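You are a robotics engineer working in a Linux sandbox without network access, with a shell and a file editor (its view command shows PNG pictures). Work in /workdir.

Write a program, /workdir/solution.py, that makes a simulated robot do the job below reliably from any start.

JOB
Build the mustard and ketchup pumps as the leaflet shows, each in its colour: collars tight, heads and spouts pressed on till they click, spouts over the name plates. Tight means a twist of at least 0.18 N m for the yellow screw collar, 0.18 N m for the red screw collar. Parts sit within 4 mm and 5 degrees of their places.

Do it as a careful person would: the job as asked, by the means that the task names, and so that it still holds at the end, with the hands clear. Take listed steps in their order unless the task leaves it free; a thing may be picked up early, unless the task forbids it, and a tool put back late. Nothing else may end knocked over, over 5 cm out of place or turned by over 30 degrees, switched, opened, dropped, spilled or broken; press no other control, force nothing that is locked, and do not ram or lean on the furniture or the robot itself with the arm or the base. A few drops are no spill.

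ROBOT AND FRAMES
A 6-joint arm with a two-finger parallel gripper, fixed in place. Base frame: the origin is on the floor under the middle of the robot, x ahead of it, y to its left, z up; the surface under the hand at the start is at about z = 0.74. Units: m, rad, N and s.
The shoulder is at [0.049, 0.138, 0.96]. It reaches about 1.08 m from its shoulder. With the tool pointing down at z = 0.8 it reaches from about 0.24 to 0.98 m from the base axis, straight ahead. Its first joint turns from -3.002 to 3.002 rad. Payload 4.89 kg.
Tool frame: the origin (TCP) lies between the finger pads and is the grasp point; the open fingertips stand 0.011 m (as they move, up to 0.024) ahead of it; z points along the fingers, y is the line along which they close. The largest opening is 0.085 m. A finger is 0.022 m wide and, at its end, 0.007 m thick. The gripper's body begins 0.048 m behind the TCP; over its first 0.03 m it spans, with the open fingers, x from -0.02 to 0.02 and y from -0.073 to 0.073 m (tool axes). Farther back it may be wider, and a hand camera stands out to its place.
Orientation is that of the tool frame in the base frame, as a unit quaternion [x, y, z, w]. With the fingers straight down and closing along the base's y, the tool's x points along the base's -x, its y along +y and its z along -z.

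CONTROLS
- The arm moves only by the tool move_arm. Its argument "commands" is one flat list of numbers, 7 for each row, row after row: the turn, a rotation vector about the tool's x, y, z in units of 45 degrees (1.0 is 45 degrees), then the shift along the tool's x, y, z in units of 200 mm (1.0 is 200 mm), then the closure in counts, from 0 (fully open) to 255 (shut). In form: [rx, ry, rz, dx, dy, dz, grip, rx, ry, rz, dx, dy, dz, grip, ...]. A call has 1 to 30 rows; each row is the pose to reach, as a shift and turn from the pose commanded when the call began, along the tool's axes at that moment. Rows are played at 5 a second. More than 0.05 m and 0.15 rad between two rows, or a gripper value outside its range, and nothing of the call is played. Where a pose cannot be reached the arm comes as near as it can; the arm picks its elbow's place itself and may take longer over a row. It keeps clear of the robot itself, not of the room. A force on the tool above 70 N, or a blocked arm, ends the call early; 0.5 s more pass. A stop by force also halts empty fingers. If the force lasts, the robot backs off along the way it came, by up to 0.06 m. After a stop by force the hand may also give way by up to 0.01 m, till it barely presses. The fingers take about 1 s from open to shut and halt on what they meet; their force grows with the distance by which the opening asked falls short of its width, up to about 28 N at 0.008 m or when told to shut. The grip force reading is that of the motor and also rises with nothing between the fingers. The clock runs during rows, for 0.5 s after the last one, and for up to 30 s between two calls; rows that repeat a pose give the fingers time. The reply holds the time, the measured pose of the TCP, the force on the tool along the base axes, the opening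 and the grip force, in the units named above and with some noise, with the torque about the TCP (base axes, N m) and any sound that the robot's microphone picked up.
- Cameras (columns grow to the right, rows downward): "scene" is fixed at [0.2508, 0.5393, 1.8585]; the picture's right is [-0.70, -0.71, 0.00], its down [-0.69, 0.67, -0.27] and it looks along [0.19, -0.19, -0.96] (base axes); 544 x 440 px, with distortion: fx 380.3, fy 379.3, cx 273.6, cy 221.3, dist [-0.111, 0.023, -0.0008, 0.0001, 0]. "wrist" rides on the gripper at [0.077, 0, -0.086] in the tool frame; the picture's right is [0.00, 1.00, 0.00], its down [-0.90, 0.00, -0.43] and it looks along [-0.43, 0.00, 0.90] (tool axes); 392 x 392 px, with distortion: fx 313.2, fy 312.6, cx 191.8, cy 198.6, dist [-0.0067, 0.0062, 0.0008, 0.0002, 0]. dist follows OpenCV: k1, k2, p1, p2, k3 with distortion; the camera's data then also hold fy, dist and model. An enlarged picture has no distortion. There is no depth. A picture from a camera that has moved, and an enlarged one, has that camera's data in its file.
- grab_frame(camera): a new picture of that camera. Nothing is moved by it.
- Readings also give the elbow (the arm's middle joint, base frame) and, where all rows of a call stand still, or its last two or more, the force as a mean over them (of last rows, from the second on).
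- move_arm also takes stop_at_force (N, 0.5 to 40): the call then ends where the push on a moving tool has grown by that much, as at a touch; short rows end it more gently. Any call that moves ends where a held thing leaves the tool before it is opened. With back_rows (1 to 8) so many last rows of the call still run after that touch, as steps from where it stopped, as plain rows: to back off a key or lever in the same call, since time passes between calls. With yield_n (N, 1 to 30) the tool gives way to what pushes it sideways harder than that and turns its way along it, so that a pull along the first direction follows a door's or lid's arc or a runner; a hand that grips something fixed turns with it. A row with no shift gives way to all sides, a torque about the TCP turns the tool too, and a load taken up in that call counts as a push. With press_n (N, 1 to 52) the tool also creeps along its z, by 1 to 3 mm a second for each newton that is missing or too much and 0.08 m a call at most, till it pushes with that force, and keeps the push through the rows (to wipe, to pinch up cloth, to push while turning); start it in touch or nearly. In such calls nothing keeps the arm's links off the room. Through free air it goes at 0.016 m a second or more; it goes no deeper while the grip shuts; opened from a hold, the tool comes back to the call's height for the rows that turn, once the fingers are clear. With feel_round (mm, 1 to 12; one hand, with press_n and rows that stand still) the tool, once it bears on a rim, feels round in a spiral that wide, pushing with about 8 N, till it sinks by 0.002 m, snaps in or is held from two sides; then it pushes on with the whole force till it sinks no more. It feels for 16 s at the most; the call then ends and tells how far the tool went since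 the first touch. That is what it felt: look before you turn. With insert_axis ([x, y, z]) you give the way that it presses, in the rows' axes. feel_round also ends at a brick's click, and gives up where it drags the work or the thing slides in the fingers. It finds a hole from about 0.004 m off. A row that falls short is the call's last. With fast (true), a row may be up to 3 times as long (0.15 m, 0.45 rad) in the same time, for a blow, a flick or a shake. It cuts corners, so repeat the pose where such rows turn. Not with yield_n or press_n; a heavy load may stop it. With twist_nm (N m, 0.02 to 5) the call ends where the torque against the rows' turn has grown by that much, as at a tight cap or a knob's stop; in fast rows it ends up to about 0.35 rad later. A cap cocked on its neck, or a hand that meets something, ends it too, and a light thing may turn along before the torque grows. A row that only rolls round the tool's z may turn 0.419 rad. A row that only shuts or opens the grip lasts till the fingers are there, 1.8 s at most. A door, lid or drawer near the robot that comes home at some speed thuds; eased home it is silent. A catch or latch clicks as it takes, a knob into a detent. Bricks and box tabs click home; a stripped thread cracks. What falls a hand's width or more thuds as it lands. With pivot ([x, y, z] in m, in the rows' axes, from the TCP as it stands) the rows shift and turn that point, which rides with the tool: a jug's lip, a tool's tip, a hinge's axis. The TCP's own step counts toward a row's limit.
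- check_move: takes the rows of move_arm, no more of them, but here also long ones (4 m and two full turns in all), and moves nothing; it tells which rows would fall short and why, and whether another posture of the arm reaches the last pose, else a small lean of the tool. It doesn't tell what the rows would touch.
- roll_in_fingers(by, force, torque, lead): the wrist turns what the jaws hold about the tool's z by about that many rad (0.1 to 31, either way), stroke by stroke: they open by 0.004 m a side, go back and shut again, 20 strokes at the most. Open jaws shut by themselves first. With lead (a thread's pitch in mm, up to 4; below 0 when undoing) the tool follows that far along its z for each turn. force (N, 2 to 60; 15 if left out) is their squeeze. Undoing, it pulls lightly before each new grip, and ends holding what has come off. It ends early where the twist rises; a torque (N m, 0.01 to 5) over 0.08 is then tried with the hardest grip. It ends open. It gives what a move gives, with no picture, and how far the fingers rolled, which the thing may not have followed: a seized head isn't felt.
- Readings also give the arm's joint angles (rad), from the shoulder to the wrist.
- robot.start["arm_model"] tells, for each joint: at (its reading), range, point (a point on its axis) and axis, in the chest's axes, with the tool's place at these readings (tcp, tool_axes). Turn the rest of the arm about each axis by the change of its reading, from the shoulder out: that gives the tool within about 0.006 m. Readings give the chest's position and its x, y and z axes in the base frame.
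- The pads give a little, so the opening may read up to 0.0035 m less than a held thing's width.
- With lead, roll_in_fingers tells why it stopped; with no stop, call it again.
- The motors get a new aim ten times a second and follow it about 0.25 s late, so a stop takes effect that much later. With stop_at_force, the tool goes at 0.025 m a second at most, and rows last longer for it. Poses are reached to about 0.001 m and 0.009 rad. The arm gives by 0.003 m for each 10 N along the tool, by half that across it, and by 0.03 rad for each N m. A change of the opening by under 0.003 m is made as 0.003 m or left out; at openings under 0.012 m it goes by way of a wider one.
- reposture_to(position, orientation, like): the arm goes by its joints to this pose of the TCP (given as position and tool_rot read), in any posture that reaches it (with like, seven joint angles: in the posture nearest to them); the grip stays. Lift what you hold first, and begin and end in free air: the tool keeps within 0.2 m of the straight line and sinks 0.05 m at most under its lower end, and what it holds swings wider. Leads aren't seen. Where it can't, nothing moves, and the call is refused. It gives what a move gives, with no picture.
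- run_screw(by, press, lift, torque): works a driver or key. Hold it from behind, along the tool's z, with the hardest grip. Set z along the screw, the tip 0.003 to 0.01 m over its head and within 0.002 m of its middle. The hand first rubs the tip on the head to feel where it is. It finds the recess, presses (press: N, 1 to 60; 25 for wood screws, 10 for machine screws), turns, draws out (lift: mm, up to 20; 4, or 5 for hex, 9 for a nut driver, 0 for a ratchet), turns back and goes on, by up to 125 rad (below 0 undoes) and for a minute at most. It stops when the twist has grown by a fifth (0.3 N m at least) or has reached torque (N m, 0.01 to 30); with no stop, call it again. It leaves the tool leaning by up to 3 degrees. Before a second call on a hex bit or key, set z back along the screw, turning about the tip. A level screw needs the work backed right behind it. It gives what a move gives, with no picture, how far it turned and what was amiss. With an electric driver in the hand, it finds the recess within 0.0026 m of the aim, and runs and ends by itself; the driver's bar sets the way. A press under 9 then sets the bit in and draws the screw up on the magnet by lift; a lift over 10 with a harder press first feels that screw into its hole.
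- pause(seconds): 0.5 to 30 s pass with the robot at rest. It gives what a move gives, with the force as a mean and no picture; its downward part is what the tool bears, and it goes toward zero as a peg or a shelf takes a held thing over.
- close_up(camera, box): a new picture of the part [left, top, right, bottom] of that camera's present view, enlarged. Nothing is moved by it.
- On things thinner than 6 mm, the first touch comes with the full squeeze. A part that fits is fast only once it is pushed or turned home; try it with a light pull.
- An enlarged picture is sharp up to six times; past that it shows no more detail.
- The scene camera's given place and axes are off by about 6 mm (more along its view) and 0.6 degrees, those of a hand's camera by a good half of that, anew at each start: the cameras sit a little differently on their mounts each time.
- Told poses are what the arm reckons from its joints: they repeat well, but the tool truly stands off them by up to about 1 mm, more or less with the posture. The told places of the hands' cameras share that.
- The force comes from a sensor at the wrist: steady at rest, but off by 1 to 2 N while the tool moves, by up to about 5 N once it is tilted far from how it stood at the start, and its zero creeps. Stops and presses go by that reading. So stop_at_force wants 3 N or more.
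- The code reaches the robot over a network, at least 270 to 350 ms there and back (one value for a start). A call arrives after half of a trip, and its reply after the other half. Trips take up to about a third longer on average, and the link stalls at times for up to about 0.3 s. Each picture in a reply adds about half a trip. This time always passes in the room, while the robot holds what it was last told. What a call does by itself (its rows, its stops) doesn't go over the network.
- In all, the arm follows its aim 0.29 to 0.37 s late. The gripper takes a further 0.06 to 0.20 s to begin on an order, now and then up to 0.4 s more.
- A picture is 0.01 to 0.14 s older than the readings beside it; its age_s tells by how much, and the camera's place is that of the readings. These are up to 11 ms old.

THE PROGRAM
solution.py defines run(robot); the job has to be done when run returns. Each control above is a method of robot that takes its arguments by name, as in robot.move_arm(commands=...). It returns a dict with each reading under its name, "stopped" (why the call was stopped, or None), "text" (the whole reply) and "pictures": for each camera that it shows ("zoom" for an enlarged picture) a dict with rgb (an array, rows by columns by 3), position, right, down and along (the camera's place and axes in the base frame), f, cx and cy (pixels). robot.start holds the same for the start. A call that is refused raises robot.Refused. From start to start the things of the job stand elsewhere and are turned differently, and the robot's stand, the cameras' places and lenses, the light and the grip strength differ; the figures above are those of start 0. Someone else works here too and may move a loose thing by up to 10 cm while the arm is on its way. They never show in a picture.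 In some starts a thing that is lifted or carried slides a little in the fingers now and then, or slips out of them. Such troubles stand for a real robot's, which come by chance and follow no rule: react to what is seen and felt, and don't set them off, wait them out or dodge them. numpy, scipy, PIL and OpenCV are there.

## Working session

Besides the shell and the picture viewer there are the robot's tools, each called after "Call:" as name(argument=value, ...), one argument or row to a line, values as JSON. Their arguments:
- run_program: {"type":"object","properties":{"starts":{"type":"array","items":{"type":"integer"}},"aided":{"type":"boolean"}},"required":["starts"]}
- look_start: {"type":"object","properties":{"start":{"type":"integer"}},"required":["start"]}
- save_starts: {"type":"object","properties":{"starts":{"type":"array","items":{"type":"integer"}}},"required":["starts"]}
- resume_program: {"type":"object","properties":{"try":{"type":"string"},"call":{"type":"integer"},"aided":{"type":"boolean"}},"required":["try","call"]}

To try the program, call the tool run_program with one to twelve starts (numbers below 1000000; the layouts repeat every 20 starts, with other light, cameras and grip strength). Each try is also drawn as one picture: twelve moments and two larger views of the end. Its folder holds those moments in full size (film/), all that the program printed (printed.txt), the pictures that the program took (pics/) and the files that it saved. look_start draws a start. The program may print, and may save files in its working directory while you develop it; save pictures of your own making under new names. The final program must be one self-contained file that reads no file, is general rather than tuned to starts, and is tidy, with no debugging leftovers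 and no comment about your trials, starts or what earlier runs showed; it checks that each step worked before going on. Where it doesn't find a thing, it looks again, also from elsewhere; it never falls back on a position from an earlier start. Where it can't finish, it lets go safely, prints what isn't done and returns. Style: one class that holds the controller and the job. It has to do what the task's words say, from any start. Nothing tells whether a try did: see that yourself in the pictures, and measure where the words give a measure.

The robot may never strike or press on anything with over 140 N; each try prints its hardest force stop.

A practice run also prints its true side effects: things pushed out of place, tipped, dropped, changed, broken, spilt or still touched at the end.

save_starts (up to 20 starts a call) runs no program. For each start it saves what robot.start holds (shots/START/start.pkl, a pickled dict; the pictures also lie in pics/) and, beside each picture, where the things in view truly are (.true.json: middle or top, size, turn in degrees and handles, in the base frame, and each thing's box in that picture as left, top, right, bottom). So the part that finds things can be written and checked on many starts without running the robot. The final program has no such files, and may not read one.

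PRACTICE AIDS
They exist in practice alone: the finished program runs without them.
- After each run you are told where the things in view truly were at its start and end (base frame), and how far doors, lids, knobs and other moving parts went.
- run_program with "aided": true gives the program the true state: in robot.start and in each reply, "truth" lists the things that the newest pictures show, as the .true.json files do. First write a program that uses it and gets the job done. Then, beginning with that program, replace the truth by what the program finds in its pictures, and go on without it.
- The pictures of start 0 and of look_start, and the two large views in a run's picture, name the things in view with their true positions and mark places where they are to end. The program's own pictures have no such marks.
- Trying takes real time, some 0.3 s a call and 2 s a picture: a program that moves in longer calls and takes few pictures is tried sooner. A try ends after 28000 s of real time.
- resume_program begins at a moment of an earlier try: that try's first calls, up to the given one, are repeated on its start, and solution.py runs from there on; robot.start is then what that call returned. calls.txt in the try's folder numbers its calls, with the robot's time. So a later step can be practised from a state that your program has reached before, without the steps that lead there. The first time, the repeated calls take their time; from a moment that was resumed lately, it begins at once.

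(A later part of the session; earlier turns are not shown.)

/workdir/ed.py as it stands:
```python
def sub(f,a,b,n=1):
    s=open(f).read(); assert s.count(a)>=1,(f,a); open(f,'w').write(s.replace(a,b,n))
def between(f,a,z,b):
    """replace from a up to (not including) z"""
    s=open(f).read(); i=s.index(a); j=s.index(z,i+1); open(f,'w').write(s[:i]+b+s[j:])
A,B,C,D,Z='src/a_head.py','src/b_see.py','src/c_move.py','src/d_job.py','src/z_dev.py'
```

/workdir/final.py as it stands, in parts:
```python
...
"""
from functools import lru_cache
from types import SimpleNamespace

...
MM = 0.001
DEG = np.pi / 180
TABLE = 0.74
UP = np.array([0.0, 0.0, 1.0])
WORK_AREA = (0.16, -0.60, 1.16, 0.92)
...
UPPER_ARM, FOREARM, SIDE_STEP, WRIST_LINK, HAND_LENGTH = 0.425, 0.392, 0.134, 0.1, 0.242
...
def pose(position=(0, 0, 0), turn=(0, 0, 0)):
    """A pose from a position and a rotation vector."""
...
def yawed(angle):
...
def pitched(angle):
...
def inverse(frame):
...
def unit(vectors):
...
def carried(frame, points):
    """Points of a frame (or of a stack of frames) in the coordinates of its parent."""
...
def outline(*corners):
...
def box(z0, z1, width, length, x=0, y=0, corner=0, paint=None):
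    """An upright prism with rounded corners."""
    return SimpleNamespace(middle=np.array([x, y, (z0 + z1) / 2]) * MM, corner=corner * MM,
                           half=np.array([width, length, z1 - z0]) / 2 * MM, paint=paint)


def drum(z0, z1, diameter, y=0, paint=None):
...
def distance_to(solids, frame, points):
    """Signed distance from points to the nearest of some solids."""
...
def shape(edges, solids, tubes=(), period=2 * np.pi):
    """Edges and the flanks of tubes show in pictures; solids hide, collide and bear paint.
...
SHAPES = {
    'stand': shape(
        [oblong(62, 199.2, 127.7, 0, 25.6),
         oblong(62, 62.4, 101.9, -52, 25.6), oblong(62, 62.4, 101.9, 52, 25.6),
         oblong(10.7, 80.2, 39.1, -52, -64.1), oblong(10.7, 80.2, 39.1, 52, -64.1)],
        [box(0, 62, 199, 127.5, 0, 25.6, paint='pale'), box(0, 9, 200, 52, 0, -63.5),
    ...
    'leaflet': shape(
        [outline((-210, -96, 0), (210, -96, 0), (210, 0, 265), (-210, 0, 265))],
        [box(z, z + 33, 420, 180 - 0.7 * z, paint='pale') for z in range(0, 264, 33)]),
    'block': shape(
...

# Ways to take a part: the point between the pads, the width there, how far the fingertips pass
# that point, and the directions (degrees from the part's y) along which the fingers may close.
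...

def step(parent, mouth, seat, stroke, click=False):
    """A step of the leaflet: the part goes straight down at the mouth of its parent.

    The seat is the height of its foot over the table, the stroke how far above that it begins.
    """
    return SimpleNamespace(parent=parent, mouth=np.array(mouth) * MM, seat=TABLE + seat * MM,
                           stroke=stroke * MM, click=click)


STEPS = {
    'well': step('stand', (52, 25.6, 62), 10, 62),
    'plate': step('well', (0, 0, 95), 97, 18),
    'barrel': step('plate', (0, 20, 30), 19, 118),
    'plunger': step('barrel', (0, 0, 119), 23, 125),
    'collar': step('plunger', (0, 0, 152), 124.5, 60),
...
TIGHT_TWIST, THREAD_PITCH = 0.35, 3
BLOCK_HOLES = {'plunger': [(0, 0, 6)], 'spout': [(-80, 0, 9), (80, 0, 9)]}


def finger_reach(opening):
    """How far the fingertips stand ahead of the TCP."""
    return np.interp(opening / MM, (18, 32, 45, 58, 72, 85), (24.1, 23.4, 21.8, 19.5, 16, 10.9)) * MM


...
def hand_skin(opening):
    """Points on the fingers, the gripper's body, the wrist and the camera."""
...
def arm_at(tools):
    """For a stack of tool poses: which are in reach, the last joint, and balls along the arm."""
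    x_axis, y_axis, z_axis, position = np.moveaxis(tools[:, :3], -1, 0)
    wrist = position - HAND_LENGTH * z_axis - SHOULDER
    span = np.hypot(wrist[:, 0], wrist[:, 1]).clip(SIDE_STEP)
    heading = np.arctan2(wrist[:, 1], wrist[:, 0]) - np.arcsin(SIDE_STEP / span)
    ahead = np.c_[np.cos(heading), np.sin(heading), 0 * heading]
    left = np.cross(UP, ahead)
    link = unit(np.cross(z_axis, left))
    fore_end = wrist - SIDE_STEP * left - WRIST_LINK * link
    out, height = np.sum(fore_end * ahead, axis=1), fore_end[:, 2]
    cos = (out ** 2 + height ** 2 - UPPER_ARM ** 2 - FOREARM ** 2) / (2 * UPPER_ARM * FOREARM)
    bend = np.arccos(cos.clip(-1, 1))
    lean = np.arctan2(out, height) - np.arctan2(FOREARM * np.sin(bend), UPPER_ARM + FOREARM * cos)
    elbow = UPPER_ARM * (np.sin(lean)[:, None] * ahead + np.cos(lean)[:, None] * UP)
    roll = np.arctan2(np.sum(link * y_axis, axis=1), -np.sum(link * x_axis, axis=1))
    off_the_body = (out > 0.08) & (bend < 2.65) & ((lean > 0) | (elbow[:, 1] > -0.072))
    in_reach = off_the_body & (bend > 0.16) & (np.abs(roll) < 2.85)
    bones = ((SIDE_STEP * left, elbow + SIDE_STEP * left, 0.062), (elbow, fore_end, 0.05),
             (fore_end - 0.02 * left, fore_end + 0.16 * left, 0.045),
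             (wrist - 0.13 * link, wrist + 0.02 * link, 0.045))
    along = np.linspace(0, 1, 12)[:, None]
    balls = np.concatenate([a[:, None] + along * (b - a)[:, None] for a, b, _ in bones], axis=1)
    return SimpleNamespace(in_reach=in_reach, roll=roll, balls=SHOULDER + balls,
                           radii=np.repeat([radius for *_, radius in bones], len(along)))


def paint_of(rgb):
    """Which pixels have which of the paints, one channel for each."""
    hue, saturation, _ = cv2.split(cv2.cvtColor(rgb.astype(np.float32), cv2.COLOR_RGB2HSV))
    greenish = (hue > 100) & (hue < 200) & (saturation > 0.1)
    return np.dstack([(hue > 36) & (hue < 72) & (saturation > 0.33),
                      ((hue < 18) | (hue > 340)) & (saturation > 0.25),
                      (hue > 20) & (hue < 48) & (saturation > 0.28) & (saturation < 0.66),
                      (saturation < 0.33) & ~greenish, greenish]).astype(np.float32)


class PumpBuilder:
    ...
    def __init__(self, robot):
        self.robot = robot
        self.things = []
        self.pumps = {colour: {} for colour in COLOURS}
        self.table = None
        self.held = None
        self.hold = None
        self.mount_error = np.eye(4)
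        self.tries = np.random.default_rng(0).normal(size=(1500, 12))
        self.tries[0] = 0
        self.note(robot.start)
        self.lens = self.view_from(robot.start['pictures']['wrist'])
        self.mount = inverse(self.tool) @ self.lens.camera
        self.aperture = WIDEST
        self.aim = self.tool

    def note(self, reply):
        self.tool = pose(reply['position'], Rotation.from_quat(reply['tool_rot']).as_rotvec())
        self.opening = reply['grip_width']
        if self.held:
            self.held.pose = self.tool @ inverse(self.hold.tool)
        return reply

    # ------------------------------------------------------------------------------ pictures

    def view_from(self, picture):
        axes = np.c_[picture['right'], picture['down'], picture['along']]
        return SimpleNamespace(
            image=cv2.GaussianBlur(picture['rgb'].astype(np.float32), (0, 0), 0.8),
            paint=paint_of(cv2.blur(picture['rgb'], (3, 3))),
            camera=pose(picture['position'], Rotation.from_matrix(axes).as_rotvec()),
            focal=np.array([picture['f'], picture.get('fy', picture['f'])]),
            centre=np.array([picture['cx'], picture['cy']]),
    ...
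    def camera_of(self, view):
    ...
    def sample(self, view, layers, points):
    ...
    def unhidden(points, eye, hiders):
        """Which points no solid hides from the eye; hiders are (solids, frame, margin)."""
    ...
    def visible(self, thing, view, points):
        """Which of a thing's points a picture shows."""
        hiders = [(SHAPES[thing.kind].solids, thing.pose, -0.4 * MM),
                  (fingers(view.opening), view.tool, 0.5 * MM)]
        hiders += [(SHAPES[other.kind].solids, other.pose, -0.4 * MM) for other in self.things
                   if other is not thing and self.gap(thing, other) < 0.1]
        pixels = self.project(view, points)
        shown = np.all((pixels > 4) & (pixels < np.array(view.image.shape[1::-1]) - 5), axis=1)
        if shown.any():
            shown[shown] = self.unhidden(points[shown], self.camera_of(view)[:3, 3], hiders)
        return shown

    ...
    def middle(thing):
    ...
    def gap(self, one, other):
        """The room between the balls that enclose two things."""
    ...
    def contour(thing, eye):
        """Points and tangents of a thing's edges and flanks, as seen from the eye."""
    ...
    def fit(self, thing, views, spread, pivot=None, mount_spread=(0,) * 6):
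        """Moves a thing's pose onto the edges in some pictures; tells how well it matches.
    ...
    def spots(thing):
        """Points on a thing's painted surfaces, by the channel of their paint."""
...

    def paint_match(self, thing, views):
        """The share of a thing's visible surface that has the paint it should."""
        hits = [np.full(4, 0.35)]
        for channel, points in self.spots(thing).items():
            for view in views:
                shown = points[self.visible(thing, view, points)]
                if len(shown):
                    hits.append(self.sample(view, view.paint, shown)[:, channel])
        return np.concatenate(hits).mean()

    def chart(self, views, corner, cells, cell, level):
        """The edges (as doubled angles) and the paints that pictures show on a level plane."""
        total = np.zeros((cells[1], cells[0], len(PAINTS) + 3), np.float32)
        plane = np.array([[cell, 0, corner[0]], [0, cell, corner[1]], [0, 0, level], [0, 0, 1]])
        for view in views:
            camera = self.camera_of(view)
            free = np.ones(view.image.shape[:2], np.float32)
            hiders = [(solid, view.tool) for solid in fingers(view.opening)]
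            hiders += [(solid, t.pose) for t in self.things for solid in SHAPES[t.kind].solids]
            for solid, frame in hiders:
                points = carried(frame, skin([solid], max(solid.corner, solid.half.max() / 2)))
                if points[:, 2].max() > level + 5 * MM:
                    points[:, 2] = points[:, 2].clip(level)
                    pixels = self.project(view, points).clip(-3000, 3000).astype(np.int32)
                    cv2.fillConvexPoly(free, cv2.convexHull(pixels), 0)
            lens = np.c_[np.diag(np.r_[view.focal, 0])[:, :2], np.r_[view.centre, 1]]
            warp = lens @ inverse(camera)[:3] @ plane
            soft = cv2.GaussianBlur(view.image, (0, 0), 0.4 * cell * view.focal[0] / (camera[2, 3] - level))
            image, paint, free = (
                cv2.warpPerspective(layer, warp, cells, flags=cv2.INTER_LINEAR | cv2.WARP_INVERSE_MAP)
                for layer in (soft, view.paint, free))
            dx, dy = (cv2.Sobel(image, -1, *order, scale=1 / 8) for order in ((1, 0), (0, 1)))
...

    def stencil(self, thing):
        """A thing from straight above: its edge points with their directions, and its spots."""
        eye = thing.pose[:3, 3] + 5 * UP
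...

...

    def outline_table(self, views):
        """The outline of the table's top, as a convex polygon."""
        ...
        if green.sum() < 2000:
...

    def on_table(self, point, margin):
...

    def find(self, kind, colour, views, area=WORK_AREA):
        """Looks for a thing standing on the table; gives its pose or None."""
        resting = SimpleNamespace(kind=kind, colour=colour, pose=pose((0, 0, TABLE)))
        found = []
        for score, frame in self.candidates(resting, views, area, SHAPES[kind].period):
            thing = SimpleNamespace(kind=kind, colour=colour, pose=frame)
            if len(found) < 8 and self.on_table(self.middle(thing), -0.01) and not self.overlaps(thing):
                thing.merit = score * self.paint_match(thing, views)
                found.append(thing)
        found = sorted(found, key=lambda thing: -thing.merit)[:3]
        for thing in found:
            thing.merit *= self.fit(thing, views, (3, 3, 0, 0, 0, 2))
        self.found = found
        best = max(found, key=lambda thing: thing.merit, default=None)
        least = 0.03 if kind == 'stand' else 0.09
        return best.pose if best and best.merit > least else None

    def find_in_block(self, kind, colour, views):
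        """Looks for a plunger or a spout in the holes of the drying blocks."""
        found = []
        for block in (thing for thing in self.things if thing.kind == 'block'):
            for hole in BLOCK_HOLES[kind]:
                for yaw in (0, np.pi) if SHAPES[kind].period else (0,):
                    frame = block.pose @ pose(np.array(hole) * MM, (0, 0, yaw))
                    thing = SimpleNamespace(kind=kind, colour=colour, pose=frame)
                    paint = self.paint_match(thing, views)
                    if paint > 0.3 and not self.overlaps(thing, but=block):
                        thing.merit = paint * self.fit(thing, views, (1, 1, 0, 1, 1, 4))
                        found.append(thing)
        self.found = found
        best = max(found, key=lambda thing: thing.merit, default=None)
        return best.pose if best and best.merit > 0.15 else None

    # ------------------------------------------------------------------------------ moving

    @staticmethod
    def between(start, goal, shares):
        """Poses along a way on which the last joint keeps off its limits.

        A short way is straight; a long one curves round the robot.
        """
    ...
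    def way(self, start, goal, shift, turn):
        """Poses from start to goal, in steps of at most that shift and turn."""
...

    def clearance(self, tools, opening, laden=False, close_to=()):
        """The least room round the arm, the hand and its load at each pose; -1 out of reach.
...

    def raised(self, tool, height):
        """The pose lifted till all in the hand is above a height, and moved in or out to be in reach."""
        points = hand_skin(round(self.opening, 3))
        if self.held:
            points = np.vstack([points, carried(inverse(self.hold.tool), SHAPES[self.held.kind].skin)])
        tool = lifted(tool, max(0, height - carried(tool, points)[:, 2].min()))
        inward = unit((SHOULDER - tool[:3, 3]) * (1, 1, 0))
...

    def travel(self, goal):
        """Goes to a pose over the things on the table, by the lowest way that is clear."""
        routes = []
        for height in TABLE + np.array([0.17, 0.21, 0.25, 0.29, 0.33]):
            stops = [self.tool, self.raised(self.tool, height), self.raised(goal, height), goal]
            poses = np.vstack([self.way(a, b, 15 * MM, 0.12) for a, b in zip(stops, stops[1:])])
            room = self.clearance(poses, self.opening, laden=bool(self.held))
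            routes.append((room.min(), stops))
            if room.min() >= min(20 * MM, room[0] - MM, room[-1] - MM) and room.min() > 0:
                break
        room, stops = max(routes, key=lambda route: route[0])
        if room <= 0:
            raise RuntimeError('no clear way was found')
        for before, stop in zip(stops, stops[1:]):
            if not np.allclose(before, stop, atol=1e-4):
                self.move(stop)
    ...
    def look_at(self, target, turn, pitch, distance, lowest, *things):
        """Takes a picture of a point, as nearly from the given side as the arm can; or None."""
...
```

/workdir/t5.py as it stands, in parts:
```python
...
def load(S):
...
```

```bash
cd /workdir && python3 - <<'E'
import pickle
for r in ('019_start0','019_start1'):
    R=pickle.load(open(f'runs/{r}/rec.pkl','rb'))
    last={}
    for p in R['pics']:
        for t in p['truth']:
            last[(t['name'], t['centre'][1]>0.3 if r[-1]=='0' else None)]=(p['call'],t)
    for p in R['pics'][-12:]:
        print(p['call'],[(t['name'][:14],t['yaw'],t['tilt']) for t in p['truth'] if any(k in t['name'] for k in('stand','well','plate','spout'))])
E
sed -n 1,400p runs/019_start0/log.txt | cut -c1-220 | tail -75
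```

```text
542 [('pump stand', -178.0, 0), ('sauce well', 1.0, 0), ('yellow pump pl', -179.0, 0), ('sauce well', 3.0, 0), ('red pump plate', -177.0, 0), ('yellow spout', -102.0, 2), ('red spout', -101.0, 2)]
547 [('pump stand', -178.0, 0), ('sauce well', 1.0, 0), ('yellow pump pl', -179.0, 0), ('sauce well', 3.0, 0), ('red pump plate', -177.0, 0), ('yellow spout', -102.0, 2)]
551 [('pump stand', -178.0, 0), ('sauce well', 1.0, 0), ('yellow pump pl', -179.0, 0), ('sauce well', 3.0, 0), ('red pump plate', -177.0, 0), ('yellow spout', -102.0, 2)]
557 [('pump stand', -178.0, 0), ('sauce well', 1.0, 0), ('yellow pump pl', -179.0, 0), ('sauce well', 3.0, 0), ('red pump plate', -177.0, 0), ('yellow spout', -178.0, 1), ('red spout', -101.0, 2)]
567 [('pump stand', -178.0, 0), ('sauce well', 2.0, 0), ('yellow pump pl', -179.0, 0), ('sauce well', 3.0, 0), ('red pump plate', -177.0, 0), ('yellow spout', -177.0, 0)]
573 [('pump stand', -178.0, 0), ('sauce well', 2.0, 0), ('yellow pump pl', -179.0, 0), ('sauce well', 3.0, 0), ('red pump plate', -177.0, 0), ('yellow spout', -177.0, 0), ('red spout', -101.0, 2)]
577 [('pump stand', -178.0, 0), ('sauce well', 2.0, 0), ('yellow pump pl', -179.0, 0), ('sauce well', 3.0, 0), ('red pump plate', -177.0, 0), ('yellow spout', -177.0, 0), ('red spout', -101.0, 2)]
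580 [('pump stand', -178.0, 0), ('sauce well', 2.0, 0), ('yellow pump pl', -179.0, 0), ('sauce well', 3.0, 0), ('red pump plate', -177.0, 0), ('yellow spout', -177.0, 0), ('red spout', -101.0, 2)]
585 [('pump stand', -178.0, 0), ('sauce well', 2.0, 0), ('yellow pump pl', -179.0, 0), ('sauce well', 3.0, 0), ('red pump plate', -177.0, 0), ('yellow spout', -177.0, 0), ('red spout', -101.0, 2)]
589 [('pump stand', -178.0, 0), ('sauce well', 2.0, 0), ('yellow pump pl', -179.0, 0), ('sauce well', 3.0, 0), ('red pump plate', -177.0, 0), ('yellow spout', -177.0, 0), ('red spout', -101.0, 2)]
592 [('pump stand', -178.0, 0), ('sauce well', 2.0, 0), ('yellow pump pl', -179.0, 0), ('sauce well', 3.0, 0), ('red pump plate', -177.0, 0), ('yellow spout', -177.0, 0), ('red spout', -101.0, 2)]
597 [('pump stand', -178.0, 0), ('sauce well', 2.0, 0), ('yellow pump pl', -179.0, 0), ('sauce well', 3.0, 0), ('red pump plate', -177.0, 0), ('yellow spout', -177.0, 0), ('red spout', -101.0, 2)]
417 [('pump stand', 0.0, 0), ('sauce well', 179.0, 0), ('yellow pump pl', -2.0, 0), ('sauce well', 179.0, 0), ('red pump plate', 0.0, 0), ('yellow spout', -122.0, 2), ('red spout', -76.0, 2)]
425 [('pump stand', 0.0, 0), ('sauce well', 179.0, 0), ('yellow pump pl', -2.0, 0), ('sauce well', 179.0, 0), ('red pump plate', 0.0, 0), ('yellow spout', 0.0, 1), ('red spout', -76.0, 2)]
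435 [('pump stand', 0.0, 0), ('sauce well', 180.0, 0), ('yellow pump pl', -1.0, 0), ('sauce well', 179.0, 0), ('red pump plate', 0.0, 0), ('yellow spout', 0.0, 0), ('red spout', -76.0, 2)]
440 [('pump stand', 0.0, 0), ('sauce well', 180.0, 0), ('yellow pump pl', -1.0, 0), ('sauce well', 179.0, 0), ('red pump plate', 0.0, 0), ('yellow spout', 0.0, 0), ('red spout', -76.0, 2)]
444 [('pump stand', 0.0, 0), ('sauce well', 180.0, 0), ('yellow pump pl', -1.0, 0), ('sauce well', 179.0, 0), ('red pump plate', 0.0, 0), ('yellow spout', 0.0, 0), ('red spout', -76.0, 2)]
447 [('pump stand', 0.0, 0), ('sauce well', 180.0, 0), ('yellow pump pl', -1.0, 0), ('sauce well', 179.0, 0), ('red pump plate', 0.0, 0), ('yellow spout', 0.0, 0), ('red spout', -76.0, 2)]
452 [('pump stand', 0.0, 0), ('sauce well', 180.0, 0), ('yellow pump pl', -1.0, 0), ('sauce well', 179.0, 0), ('red pump plate', 0.0, 0), ('yellow spout', 0.0, 0), ('red spout', -76.0, 2)]
456 [('pump stand', 0.0, 0), ('sauce well', 180.0, 0), ('yellow pump pl', -1.0, 0), ('sauce well', 179.0, 0), ('red pump plate', 0.0, 0), ('yellow spout', 0.0, 0), ('red spout', -76.0, 2)]
461 [('pump stand', 0.0, 0), ('sauce well', 180.0, 0), ('yellow pump pl', -1.0, 0), ('sauce well', 179.0, 0), ('red pump plate', 0.0, 0), ('yellow spout', 0.0, 0), ('red spout', -76.0, 2)]
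464 [('pump stand', 0.0, 0), ('sauce well', 180.0, 0), ('yellow pump pl', -1.0, 0), ('sauce well', 179.0, 0), ('red pump plate', 0.0, 0), ('yellow spout', 0.0, 0), ('red spout', -76.0, 2)]
469 [('pump stand', 0.0, 0), ('sauce well', 180.0, 0), ('yellow pump pl', -1.0, 0), ('sauce well', 179.0, 0), ('red pump plate', 0.0, 0), ('yellow spout', 0.0, 0), ('red spout', -76.0, 2)]
473 [('pump stand', 0.0, 0), ('sauce well', 180.0, 0), ('yellow pump pl', -1.0, 0), ('sauce well', 179.0, 0), ('red pump plate', 0.0, 0), ('yellow spout', 0.0, 0), ('red spout', -76.0, 2)]
[399 724s 723r]  hold cost 1.01 centre [  0.   0. 138.] tilt 0 roll 0.37 at [0.694, 0.076, 0.895]
[403 731s 727r]   fit plunger v96 m=0.50 paint=0.38  d [-1.06  0.19 -0.01] [-0.04  0.36 -0.  ] truth_err [ 0.33 -0.05 -1.01] yaw 0.0 tilt 0.1/0 
[407 738s 730r]   fit plunger v97 m=0.62 paint=0.48  d [ 0.01 -0.11  0.01] [ 0.01  0.23 -0.  ] truth_err [ 0.65 -0.17 -1.  ] yaw -0.0 tilt 0.3/0 
[413 749s 739r]   fit plunger v98 m=0.56 paint=0.56 hand d [-0.76 -0.09 -0.49] [-0.06 -0.34  0.  ] truth_err [ 1.94 -0.35 -0.71] yaw 0.0 tilt 0.2/0 
[413 749s 739r]   fit barrel v98 m=0.56 paint=0.56  d [ 0.23  0.   -0.  ] [0. 0. 0.] truth_err [ 0.73 -0.55  1.28] yaw 0.0 tilt 0.2/0 
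[417 760s 753r]    reply move_arm stopped: stopped in row 26: the force on the tool changed by as much  heard: None F [0.8, -0.9, 0.7] p [0.4902, 0.2661, 0.9116] w 0.0101 
[418 762s 755r]  insert True [0 0] dz 0.1 w 10.1
[422 766s 758r]   fit plunger v99 m=0.61 paint=0.35  d [-0.09 -0.05 -0.27] [ 0.16 -0.34  0.  ] truth_err [ 1.36 -0.3  -1.19] yaw -0.0 tilt 0.4/0 
[422 766s 758r] STEP collar yellow
[422 766s 759r]  hold cost 0.66 centre [ 0.  0. 13.] tilt 10 roll -0.11 at [0.707, 0.699, 0.768]
[427 776s 763r]   fit collar v100 m=0.45 paint=0.97  d [ 0.29  0.36 -0.02] [ 0.02 -0.02  0.  ] truth_err [ 0.6  -0.26 -0.02] yaw -0.0 tilt 0.0/0 
[431 782s 767r]   fit collar v101 m=0.57 paint=0.89  d [0.2  0.82 0.16] [ 0.03 -0.03 -0.  ] truth_err [0.79 0.55 0.15] yaw 0.0 tilt 0.1/0 
[437 795s 777r]   fit collar v102 m=0.66 paint=0.77 hand d [-1.16 -0.35 -0.26] [ 0.03 -0.65 -0.01] truth_err [ 1.16 -0.57  1.04] yaw 0.0 tilt 0.5/0 
[437 795s 777r]   fit plunger v102 m=0.53 paint=0.35  d [-0.13 -0.06 -0.01] [-0.   -0.28 -0.  ] truth_err [ 1.1  -0.25 -0.68] yaw -0.0 tilt 0.5/0 
[441 804s 787r]    reply move_arm stopped: stopped in row 13: the force on the tool changed by as much  heard: None F [2.1, 0.6, 1.1] p [0.5904, 0.2697, 0.8928] w 0.0437 
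[442 805s 789r]  insert True [0 0] dz 1.1 w 43.7
[446 810s 793r]   fit collar v103 m=0.59 paint=0.91  d [0.08 0.22 0.38] [-0.13 -0.49  0.  ] truth_err [ 0.71 -0.35  2.02] yaw 0.0 tilt 0.8/0 
[453 886s 875r]    roll t: 885.7 | position: [0.5931, 0.2725, 0.891] | tool_rot: [0.145, 0.989, -0.003, 0.01] | contact_force: [0.8, -1.4, -0.3] | mean force: [0.99, -1.68, -0.09] | wrist_torque: [0.2, 0.16, 0.0] | grip_
[456 888s 877r]   fit collar v104 m=0.65 paint=0.94  d [0.75 1.09 0.14] [-0.57  0.29 -0.  ] truth_err [ 0.53 -0.14  2.14] yaw 0.0 tilt 0.6/0 
[456 888s 877r] STEP collar red
[456 888s 879r]  hold cost 0.54 centre [ 0.  0. 13.] tilt 0 roll 0.57 at [0.517, 0.036, 0.768]
[461 897s 883r]   fit collar v105 m=0.48 paint=0.82  d [ 0.2   0.74 -0.03] [-0.02 -0.03  0.  ] truth_err [ 0.55 -0.72 -0.03] yaw -0.0 tilt 0.0/0 
[465 904s 886r]   fit collar v106 m=0.57 paint=0.81  d [ 0.54 -0.39  0.13] [-0.02 -0.02  0.  ] truth_err [ 1.09 -1.11  0.1 ] yaw 0.0 tilt 0.1/0 
[471 914s 895r]   fit collar v107 m=0.65 paint=0.75 hand d [-0.05 -0.29 -0.03] [ 0.04 -0.5  -0.  ] truth_err [ 1.6  -0.24  0.41] yaw -0.0 tilt 0.5/0 
[471 914s 896r]   fit plunger v107 m=0.47 paint=0.35  d [-0.04 -0.05  0.  ] [ 0.09 -0.    0.  ] truth_err [ 1.32 -0.46 -1.18] yaw 0.0 tilt 0.4/0 
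[475 923s 903r]    reply move_arm stopped: stopped in row 13: the force on the tool changed by as much  heard: None F [0.2, -0.9, 1.1] p [0.4906, 0.2658, 0.893] w 0.0433 
[476 924s 905r]  insert True [0 0] dz 0.8 w 43.3
[480 929s 909r]   fit collar v108 m=0.62 paint=0.95  d [ 0.21  1.   -0.1 ] [-0.71 -0.08 -0.  ] truth_err [ 1.41 -0.48  1.21] yaw 0.0 tilt 0.4/0 
[487 1004s 984r]    roll t: 1004.0 | position: [0.4899, 0.2693, 0.8913] | tool_rot: [0.026, 1.0, -0.009, -0.004] | contact_force: [1.1, -1.7, -0.3] | mean force: [1.04, -1.6, -0.04] | wrist_torque: [0.24, 0.2, -0.01] | g
[490 1007s 987r]   fit collar v109 m=0.59 paint=0.93  d [ 0.33  1.76 -0.05] [-0.74  0.35 -0.  ] truth_err [ 0.81 -0.57  1.95] yaw -0.0 tilt 1.0/0 
[490 1007s 987r] STEP head yellow
[490 1007s 988r]  hold cost 0.45 centre [ 0.  0. 18.] tilt 0 roll 0.35 at [0.627, 0.566, 0.772]
[495 1016s 992r]   fit head v110 m=0.72 paint=0.97  d [ 0.07  0.58 -0.02] [-0. -0. -0.] truth_err [ 0.32 -0.71 -0.02] yaw -0.0 tilt 0.0/0 
[499 1023s 995r]   fit head v111 m=0.82 paint=0.89  d [0.59 0.86 0.02] [-0.01  0.01  0.  ] truth_err [ 0.91  0.15 -0.  ] yaw -0.0 tilt 0.0/0 
[506 1035s 1005r]   fit head v112 m=0.79 paint=0.72 hand d [ 0.05 -0.36  0.05] [ 0.01 -0.16  0.  ] truth_err [ 1.48 -0.8   0.16] yaw -0.0 tilt 0.2/0 
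[506 1035s 1005r]   fit plunger v112 m=0.46 paint=0.35  d [0.14 0.17 0.  ] [-0.44  0.37 -0.  ] truth_err [ 1.72 -1.51 -0.67] yaw -0.0 tilt 0.5/0 
[510 1042s 1015r]    reply move_arm stopped: stopped in row 6: the force on the tool changed by as much a heard: None F [0.3, -1.0, -0.4] p [0.5948, 0.2715, 0.94] w 0.0349 
[511 1044s 1018r]    reply move_arm stopped:  heard: snap F [-0.5, -1.6, 20.7] p [0.5959, 0.2713, 0.9342] w 0.0349 
[512 1045s 1020r]  insert True [0 0] dz -0.4 w 34.9
[516 1050s 1024r]   fit head v113 m=0.88 paint=0.98  d [-0.61  0.16 -1.25] [-0.09 -0.44  0.  ] truth_err [ 1.98 -0.14 -1.7 ] yaw 0.0 tilt 0.9/1 
[516 1050s 1024r] STEP head red
[516 1050s 1025r]  hold cost 0.45 centre [ 0.  0. 18.] tilt 0 roll 0.12 at [0.669, -0.114, 0.772]
[521 1059s 1030r]   fit head v114 m=0.72 paint=0.85  d [ 0.53  0.81 -0.06] [-0.  0. -0.] truth_err [ 0.83 -0.9  -0.06] yaw -0.0 tilt 0.0/0 
[525 1065s 1034r]   fit head v115 m=0.85 paint=0.88  d [ 0.73 -0.24  0.05] [-0.  0. -0.] truth_err [ 1.56 -1.14 -0.02] yaw -0.0 tilt 0.0/0 
[532 1078s 1043r]   fit head v116 m=0.73 paint=0.82 hand d [ 0.28 -0.6   0.24] [-0.01  0.1   0.  ] truth_err [ 1.52  0.37 -0.54] yaw 0.0 tilt 0.3/0 
[532 1078s 1043r]   fit plunger v116 m=0.44 paint=0.35  d [0.24 0.48 0.01] [-0.96  0.72  0.  ] truth_err [ 0.49 -1.73 -1.18] yaw -0.0 tilt 0.8/0 
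[536 1086s 1054r]    reply move_arm stopped: stopped in row 6: the force on the tool changed by as much a heard: None F [0.8, -1.1, -0.6] p [0.4923, 0.2688, 0.94] w 0.0349 
[537 1087s 1057r]    reply move_arm stopped:  heard: snap F [-0.5, -1.3, 23.1] p [0.4931, 0.2693, 0.9338] w 0.0349 
[538 1089s 1059r]  insert True [0 0] dz -1.0 w 34.9
[542 1093s 1063r]   fit head v117 m=0.87 paint=0.98  d [-0.45  0.16 -0.75] [-0.11 -0.31 -0.  ] truth_err [ 1.52  0.03 -1.79] yaw 0.0 tilt 0.7/1 
[542 1093s 1063r] STEP spout yellow
[542 1093s 1063r]  hold cost 0.97 centre [ 0.  0. 41.] tilt 11 roll 0.82 at [0.733, 0.604, 0.806]
[547 1102s 1068r]   fit spout v118 m=0.55 paint=0.37  d [ 0.05  0.5  -0.  ] [ 0.38 -0.1  -0.01] truth_err [ 0.25 -0.47 -1.27] yaw -0.2 tilt 1.0/2 
[551 1108s 1071r]   fit spout v119 m=0.63 paint=0.32  d [ 0.3  -0.2   0.02] [-0.21  0.32  0.1 ] truth_err [ 0.76 -0.57 -1.14] yaw -0.1 tilt 0.6/2 
[557 1119s 1078r]   fit spout v120 m=0.62 paint=0.40 hand d [-0.32  0.68 -0.28] [0.21 0.01 0.3 ] truth_err [ 0.65 -0.78 -1.38] yaw -0.3 tilt 0.2/1 
[557 1119s 1078r]   fit plate v120 m=0.71 paint=0.61  d [-0.4  -1.05  0.05] [ 0.02 -0.   -0.49] truth_err [ 0.96 -1.64 -1.38] yaw 0.4 tilt 0.7/0 
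[561 1126s 1084r]    reply move_arm stopped: stopped in row 8: the force on the tool changed by as much a heard: None F [0.4, -1.1, 1.2] p [0.593, 0.3246, 0.8878] w 0.0181 
[562 1128s 1087r]    reply move_arm stopped:  heard: snap F [-1.2, -0.9, 23.4] p [0.5924, 0.325, 0.8853] w 0.0181 
[563 1129s 1088r]  insert True [0 0] dz -2.1 w 18.1
[567 1134s 1092r]   fit spout v121 m=0.63 paint=0.83  d [ 0.01 -0.08  0.69] [0.04 0.06 0.17] truth_err [ 0.43 -1.1  -1.49] yaw -0.8 tilt 0.4/0 
[567 1134s 1092r] STEP spout red
[567 1134s 1092r]  hold cost 1.00 centre [ 0.  0. 41.] tilt 11 roll -0.04 at [0.674, -0.002, 0.806]
[573 1143s 1097r]   fit spout v122 m=0.54 paint=0.17  d [-0.05 -0.19 -0.01] [-0.17  0.02 -0.6 ] truth_err [ 0.1  -0.68 -1.29] yaw -0.5 tilt 0.8/2 
[573 1143s 1097r] TROUBLE RuntimeError: the spout has been moved
[577 1149s 1099r]  detect spout red 1 [0.0, 0.0, 0.0, 0.0] None
[580 1154s 1102r]  detect spout red 2 [0.16, 0.23, 0.0, 0.0, 0.0, 0.0] (array([ 0.68, -0.  ,  0.75]), 'truth_err [ 0.22 -0.73 -1.26] yaw -0.5 tilt 1.0/2')
[580 1154s 1102r]  hold cost 0.97 centre [ 0.  0. 41.] tilt 11 roll -0.03 at [0.674, -0.002, 0.806]
[585 1162s 1107r]   fit spout v125 m=0.56 paint=0.22  d [-0.08 -0.15 -0.01] [-0.43  0.02 -0.12] truth_err [ 0.17 -0.55 -1.29] yaw -0.6 tilt 0.7/2 
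[585 1162s 1107r] TROUBLE RuntimeError: the spout has been moved
[589 1168s 1109r]  detect spout red 1 [0.0, 0.0, 0.0, 0.0] None
[592 1173s 1112r]  detect spout red 2 [0.16, 0.22, 0.0, 0.0, 0.0, 0.0] (array([ 0.68, -0.  ,  0.75]), 'truth_err [ 0.06 -0.65 -1.32] yaw -0.2 tilt 0.9/2')
[592 1173s 1112r]  hold cost 0.97 centre [ 0.  0. 41.] tilt 11 roll -0.03 at [0.674, -0.002, 0.806]
[597 1181s 1116r]   fit spout v128 m=0.56 paint=0.16  d [-0.03 -0.13 -0.  ] [-0.35  0.13 -0.52] truth_err [ 0.15 -0.33 -1.3 ] yaw -0.7 tilt 0.7/2 
[597 1181s 1116r] TROUBLE RuntimeError: the spout has been moved
[599 1185s 1118r] END
```

```bash
cd /workdir && cp -r src src_bak1 && cat > e1.py <<'E'
from ed import *
# ---------------- head
sub(A,"""        [outline((-210, -96, 0), (210, -96, 0), (210, 0, 265), (-210, 0, 265))],
        [box(z, z + 33, 420, 180 - 0.7 * z, paint='pale') for z in range(0, 264, 33)]),""",
"""        [outline((-210, -96, 0), (210, -96, 0), (210, 44, 263), (-210, 44, 263))],
        [box(z, z + 22, 420, 184 - 0.69 * z, 0, 2 + 0.165 * z, paint='pale')
         for z in range(0, 264, 22)]),""")
between(A,"# Ways to take a part","def step(parent",'''# Ways to take a part, the best first: the point between the pads, the width there, how far the
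# fingertips pass that point, and the directions (degrees from the part's y) in which they close.
ALL_ROUND, ACROSS = range(0, 360, 15), (90, 270)
GRIPS = {
    'well': [((0, y, z), 56, 11, ACROSS) for z in (85, 48, 10) for y in (0, -14, 14, -38, 38)],
    'plate': [((0, y, 13), 58, depth, ACROSS) for depth in (4.5, 0) for y in (0, -14, 14, -30, 30)]
             + [((0, 20, 25), 33.5, depth, ALL_ROUND) for depth in (4.5, 0)],
    'barrel': [((0, 0, 113.5), 32.5, depth, ALL_ROUND) for depth in (4.5, 1)]
              + [((0, 0, z), 24, depth, ALL_ROUND) for z in (85, 55, 25) for depth in (8, 3)],
    'plunger': [((0, 0, 138), 10, 13, ALL_ROUND)]
               + [((0, 0, z), 10, depth, ALL_ROUND) for z in (130, 58) for depth in (6, 2, -1, -3)],
    'collar': [((0, 0, 13), 44, depth, ALL_ROUND) for depth in (7, 2)],
    'head': [((0, 0, 18), 35.3, depth, ALL_ROUND) for depth in (9, 4, 0)]
            + [((0, 0, 6), 22, 4, ALL_ROUND)],
    'spout': [((0, 0, 41), 18, 8, ALL_ROUND)]
             + [((0, 0, 35), 18, depth, ALL_ROUND) for depth in (6, 2, -1, -3)],
}


''')
sub(A,'''def finger_reach(opening):''','''def resting(kind, turn, height=0.0):
    """A thing so turned, with its middle over the origin and its lowest point at a height."""
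    points = carried(turn, SHAPES[kind].skin)
    x, y, _ = carried(turn, SHAPES[kind].middle[None])[0]
    return pose((-x, -y, TABLE + height - points[:, 2].min())) @ turn


def ways_to_lie(kind):
    """The poses, apart from place and yaw, in which a fallen part may have come to rest."""
    spins = np.arange(0, SHAPES[kind].period or 1, 90 * DEG)
    return [resting(kind, pitched(incline * DEG) @ yawed(spin), height * MM)
            for height in LEDGES for incline in range(0, 181, 30 if height else 15)
            for spin in (spins if incline % 180 else spins[:1])]


def finger_reach(opening):''')
sub(A,"BLOCK_HOLES = {","LEDGES = (0, 34, 62, 115)\nBLOCK_HOLES = {")
sub(A,'''    in_reach = off_the_body & (bend > 0.16) & (np.abs(roll) < 2.85)
    bones = ((SIDE_STEP * left, elbow + SIDE_STEP * left, 0.062), (elbow, fore_end, 0.05),
             (fore_end - 0.02 * left, fore_end + 0.16 * left, 0.045),
             (wrist - 0.13 * link, wrist + 0.02 * link, 0.045))''','''    wrist_free = (np.abs(roll) < 2.85) & (np.abs(np.sum(z_axis * left, axis=1)) < 0.9)
    in_reach = off_the_body & wrist_free & (bend > 0.16)
    bones = ((SIDE_STEP * left, elbow + SIDE_STEP * left, 0.075), (elbow, fore_end, 0.062),
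             (fore_end - 0.02 * left, fore_end + 0.16 * left, 0.06),
             (wrist - 0.13 * link, wrist + 0.02 * link, 0.058))''')
between(A,"    return np.dstack([(hue > 36)","(saturation < 0.33) & ~greenish",'''    return np.dstack([(hue < 72) & (saturation > np.interp(hue, (28, 30, 35, 38), (1, 0.6, 0.56, 0.3))),
                      ((hue < 22) | (hue > 335)) & (saturation > 0.25),
                      (hue > 22) & (hue < 48) & (saturation > 0.28) & (saturation < 0.66),
                      ''')
sub(A,"cv2.cvtColor(rgb.astype(np.float32), cv2","cv2.cvtColor(rgb, cv2")
# ---------------- see
sub(B,"        self.mount_error = np.eye(4)\n","        self.mount_error = np.eye(4)\n        self.white = np.ones(3, np.float32)\n")
sub(B,'''    # ------------------------------------------------------------------------------ pictures
''','''    def others(self, *but):
        """The things whose places are known, apart from some."""
        return [thing for thing in self.things
                if not thing.lost and not any(thing is other for other in but)]

    def built(self):
        return [part for pump in self.pumps.values() for part in pump.values()]

    # ------------------------------------------------------------------------------ pictures
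''')
sub(B,'''        return SimpleNamespace(
            image=cv2.GaussianBlur(picture['rgb'].astype(np.float32), (0, 0), 0.8),
            paint=paint_of(cv2.blur(picture['rgb'], (3, 3))),
''','''        image = cv2.GaussianBlur(picture['rgb'].astype(np.float32), (0, 0), 0.8)
        return SimpleNamespace(
            image=image, paint=paint_of(image / self.white),
''')
sub(B,'''for other in self.things
                   if other is not thing and self.gap(thing, other) < 0.1]''','''for other in self.others(thing)
                   if self.gap(thing, other) < 0.1]''')
between(B,"    def paint_match(","    def chart(",'''    def shown_spots(self, thing, view):
        """The spots that face the camera and that nothing hides."""
        eye = self.camera_of(view)[:3, 3]
        for channel, points in self.spots(thing).items():
            outward = points + 2 * MM * unit(eye - points)
            facing = distance_to(SHAPES[thing.kind].solids, thing.pose, outward) > 0.7 * MM
            points = points[facing & self.visible(thing, view, points)]
            if len(points):
                yield channel, points

    def paint_match(self, thing, views):
        """The share of a thing's visible surface that has the paint it should."""
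        hits = [self.sample(view, view.paint, points)[:, channel]
                for view in views for channel, points in self.shown_spots(thing, view)]
        return np.concatenate([np.full(4, 0.35), *hits]).mean()

''')
sub(B,"for t in self.things for solid in SHAPES[t.kind].solids]","for t in self.others() for solid in SHAPES[t.kind].solids]")
between(B,"    def stencil(","    def outline_table(",'''    def stencil(self, thing, level_step):
        """A thing from straight above: its edge points with their directions, and its spots."""
        eye = thing.pose[:3, 3] + 5 * UP
        hiders = [(SHAPES[thing.kind].solids, thing.pose, -0.4 * MM)]
        points, tangents = self.contour(thing, eye)
        shown = self.unhidden(points, eye, hiders)
        groups = {None: np.c_[points, np.arctan2(tangents[:, 1], tangents[:, 0])][shown]}
        for channel, points in self.spots(thing).items():
            inside = distance_to(hiders[0][0], thing.pose, points - 3 * MM * UP) < -1 * MM
            shown = self.unhidden(points, eye, hiders) & inside
            groups[channel] = np.c_[points, 0 * shown][shown]
        for key, rows in groups.items():
            rows[:, 2] = TABLE + np.round((rows[:, 2] - TABLE) / level_step) * level_step
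            most = 70 if key is None else 24
            groups[key] = rows[np.linspace(0, len(rows) - 1, min(most, len(rows))).astype(int)]
        return {key: rows for key, rows in groups.items() if len(rows)}

    @staticmethod
    def stencil_score(stencil, charts, yaw, cell, rim):
        """How well a stencil, turned by a yaw, matches the charts at every place inside their rim."""
        score = 1
        for channel, rows in stencil.items():
            total = 0
            places = np.round(carried(yawed(yaw), rows[:, :3])[:, :2] / cell).astype(int) + rim
            for (x, y), (level, angle) in zip(places, rows[:, 2:].tolist()):
                window = charts(level)[:, y:y - 2 * rim, x:x - 2 * rim]
                if channel is None:
                    total += window[0] * np.float32(np.cos(2 * (angle + yaw)))
                    total += window[1] * np.float32(np.sin(2 * (angle + yaw)))
                else:
                    total += window[2 + channel]
            score *= (total.clip(0) / len(rows)) ** (1 if channel is None else 1 / (len(stencil) - 1))
        return score

    def candidates(self, kind, colour, views, area, rests):
        """Guesses, the likeliest first, at a thing that rests in an area in one of some ways."""
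        form = SHAPES[kind]
        cell = np.clip(form.radius / 26, 2 * MM, 5 * MM)
        rim = int(form.radius / cell) + 3
        corner = np.array(area[:2])
        cells = tuple((((area[2:] - corner) / cell).astype(int) + 2 * rim).tolist())
        charts = lru_cache(60)(partial(self.chart, views, corner - rim * cell, cells, cell))
        guesses = []
        for rest in rests:
            stencil = self.stencil(thing_at(kind, colour, rest), 1.5 * cell)
            period = form.period if abs(rest[2, 2]) > 0.99 else 2 * np.pi
            best = best_yaw = np.float32(0)
            for yaw in np.arange(0, period or 0.01, min(1.6 * cell / form.radius, 0.15)):
                score = self.stencil_score(stencil, charts, yaw, cell, rim)
                best, best_yaw = np.maximum(best, score), np.where(score > best, yaw, best_yaw)
            for y, x in np.argwhere((best == cv2.dilate(best, np.ones((9, 9)))) & (best > 0.08)):
                place = pose((*(corner + cell * np.array([x, y])), 0), (0, 0, best_yaw[y, x]))
                guesses.append(thing_at(kind, colour, place @ rest, merit=best[y, x]))
        return (guess for guess in by_merit(guesses) if self.plausible(guess))

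    def plausible(self, guess):
        """Whether a thing could be there: on the table or on another thing, and not inside one."""
        points = carried(guess.pose, SHAPES[guess.kind].skin)
        gaps = [distance_to(SHAPES[other.kind].solids, other.pose, points)
                for other in self.others() if self.gap(guess, other) < 0.01]
        return (self.on_table(self.middle(guess), -0.01) and all(np.mean(gap < -1 * MM) < 0.15 for gap in gaps)
                and np.min([points[:, 2] - TABLE, *gaps]) < 8 * MM)

''')
s=open(B).read(); s=s[:s.index("    def find(self")]+'''    def find(self, kind, colour, views, area=WORK_AREA):
        """Looks for a thing standing on the table; gives the best guess or None."""
        guesses = list(islice(self.candidates(kind, colour, views, area, [resting(kind, np.eye(4))]), 8))
        for guess in guesses:
            guess.merit *= self.paint_match(guess, views)
        guesses = by_merit(guesses)[:3]
        for guess in guesses:
            guess.merit *= self.fit(guess, views, (3, 3, 0, 0, 0, 2))
        least = 0.09 if kind in STEPS or kind == 'block' else 0.03
        return next((guess for guess in by_merit(guesses) if guess.merit > least), None)

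    def in_blocks(self, kind, colour):
        """Guesses at a plunger or a spout in the free holes of the drying blocks."""
        guesses = [thing_at(kind, colour, block.pose @ pose(np.array(hole) * MM, (0, 0, yaw)))
                   for block in self.others() if block.kind == 'block'
                   for hole in BLOCK_HOLES.get(kind, ())
                   for yaw in ((0, np.pi) if SHAPES[kind].period else (0,))]
        return [guess for guess in guesses
                if all(np.linalg.norm((guess.pose - other.pose)[:3, 3]) > 0.01
                       for other in self.others() if other.kind == kind)]

    def weigh(self, guesses, views, spread):
        """Fits guesses to some pictures; gives those that show their paint, the best first."""
        guesses = [guess for guess in guesses if self.paint_match(guess, views) > 0.1]
        for guess in guesses:
            guess.match = self.fit(guess, views, spread, pose(self.middle(guess)))
            guess.merit = guess.match * min(0.3 + self.paint_match(guess, views), 1) ** 0.5
        return by_merit(guesses)

    def find_in_block(self, kind, colour, views):
        """Looks for a part standing in a drying block; gives the best guess or None."""
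        guesses = self.weigh(self.in_blocks(kind, colour), views, (1.5, 1.5, 0, 1, 1, 4))
        return next((guess for guess in guesses if guess.match > 0.45), None)

    def strays(self, part, views):
        """Places on the table that have a part's paint and where nothing known is."""
        cell, corner = 4 * MM, np.array(WORK_AREA[:2])
        paint = self.chart(views, corner, (250, 380), cell, TABLE + 4 * MM)[2 + min(self.spots(part))]
        _, _, sizes, middles = cv2.connectedComponentsWithStats((paint > 0.4).astype(np.uint8))
        places = [np.r_[corner + cell * middle, TABLE] for middle in middles[1:][np.argsort(-sizes[1:, -1])]]
        return [place for place in places if self.on_table(place, 0.005)]
'''
open(B,'w').write(s)
sub(A,"from functools import lru_cache\n","from functools import lru_cache, partial\nfrom itertools import islice\n")
sub(A,'''def resting(kind''','''def thing_at(kind, colour, frame, merit=0.0):
    return SimpleNamespace(kind=kind, colour=colour, pose=frame, merit=merit, lost=False, home=False)


def by_merit(guesses):
    return sorted(guesses, key=lambda guess: -guess.merit)


def resting(kind''')
# ---------------- move
between(C,"    def clearance(","    def raised(",'''    def hand_points(self, opening, laden):
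        """Points on the hand and its load, in the tool frame."""
        hand = hand_skin(round(opening, 3))
        if not laden:
            return hand
        return np.vstack([hand, carried(inverse(self.hold.tool), SHAPES[self.held.kind].skin)])

    def clearance(self, tools, opening, laden=False, close_to=()):
        """The least room round the arm, the hand and its load at each pose; -1 out of reach.

        The fingertips may all but touch the table and the things that they work on.
        """
        arm = arm_at(tools)
        hand = self.hand_points(opening, laden)
        points = np.concatenate([carried(tools, hand), arm.balls], axis=1)
        radii = np.broadcast_to(np.r_[3 * MM * (hand[:, 2] < -45 * MM), arm.radii], points.shape[:2])
        tips = np.broadcast_to(np.r_[hand[:, 2] > finger_reach(opening) - 16 * MM, arm.radii < 0], radii.shape)
        room = points[..., 2] - TABLE - radii
        room += 8 * MM * (tips & (room > 1 * MM))
        for thing in self.others(self.held):
            form = SHAPES[thing.kind]
            near = np.linalg.norm(points - self.middle(thing), axis=2) - radii < form.radius + 0.03
            gaps = distance_to(form.solids, thing.pose, points[near]) - radii[near]
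            if any(thing is other for other in close_to):
                gaps += 8 * MM * (tips[near] & (gaps > 1 * MM))
            room[near] = np.minimum(room[near], gaps)
        return np.where(arm.in_reach, room.min(axis=1).clip(-0.5, 0.03), -1)

''')
sub(C,'''        points = hand_skin(round(self.opening, 3))
        if self.held:
            points = np.vstack([points, carried(inverse(self.hold.tool), SHAPES[self.held.kind].skin)])
''','''        points = self.hand_points(self.opening, bool(self.held))
''')
between(C,"    def travel(","        for before, stop in",'''    def travel(self, goal):
        """Goes to a pose by the lowest way that is clear; the empty hand stays over all parts."""
        routes = []
        for height in np.arange(0.045 if self.held else 0.17, 0.34, 0.04):
            stops = [self.tool, self.raised(self.tool, TABLE + height), self.raised(goal, TABLE + height), goal]
            poses = np.vstack([self.way(a, b, 15 * MM, 0.12) for a, b in zip(stops, stops[1:])])
            rooms = self.clearance(poses, self.opening, laden=bool(self.held))
            room = -1 if rooms.min() == -1 else rooms[2:-2].min(initial=25 * MM)
            routes.append((room - 0.02 * height, room, stops))
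            if room >= 25 * MM:
                break
        _, room, stops = max(routes, key=lambda route: route[0])
        if room <= 0:
            raise RuntimeError('no clear way was found')
''')
s=open(C).read()+'''
    def look_round(self, target, turns, pitch, distance, *things):
        """Pictures of a point from several sides."""
        views = [self.look_at(target, turn, pitch, distance, TABLE + 0.19, *things) for turn in turns]
        return [view for view in views if view]
'''
open(C,'w').write(s)
E
python3 e1.py && echo ok
```

```text
ok
```

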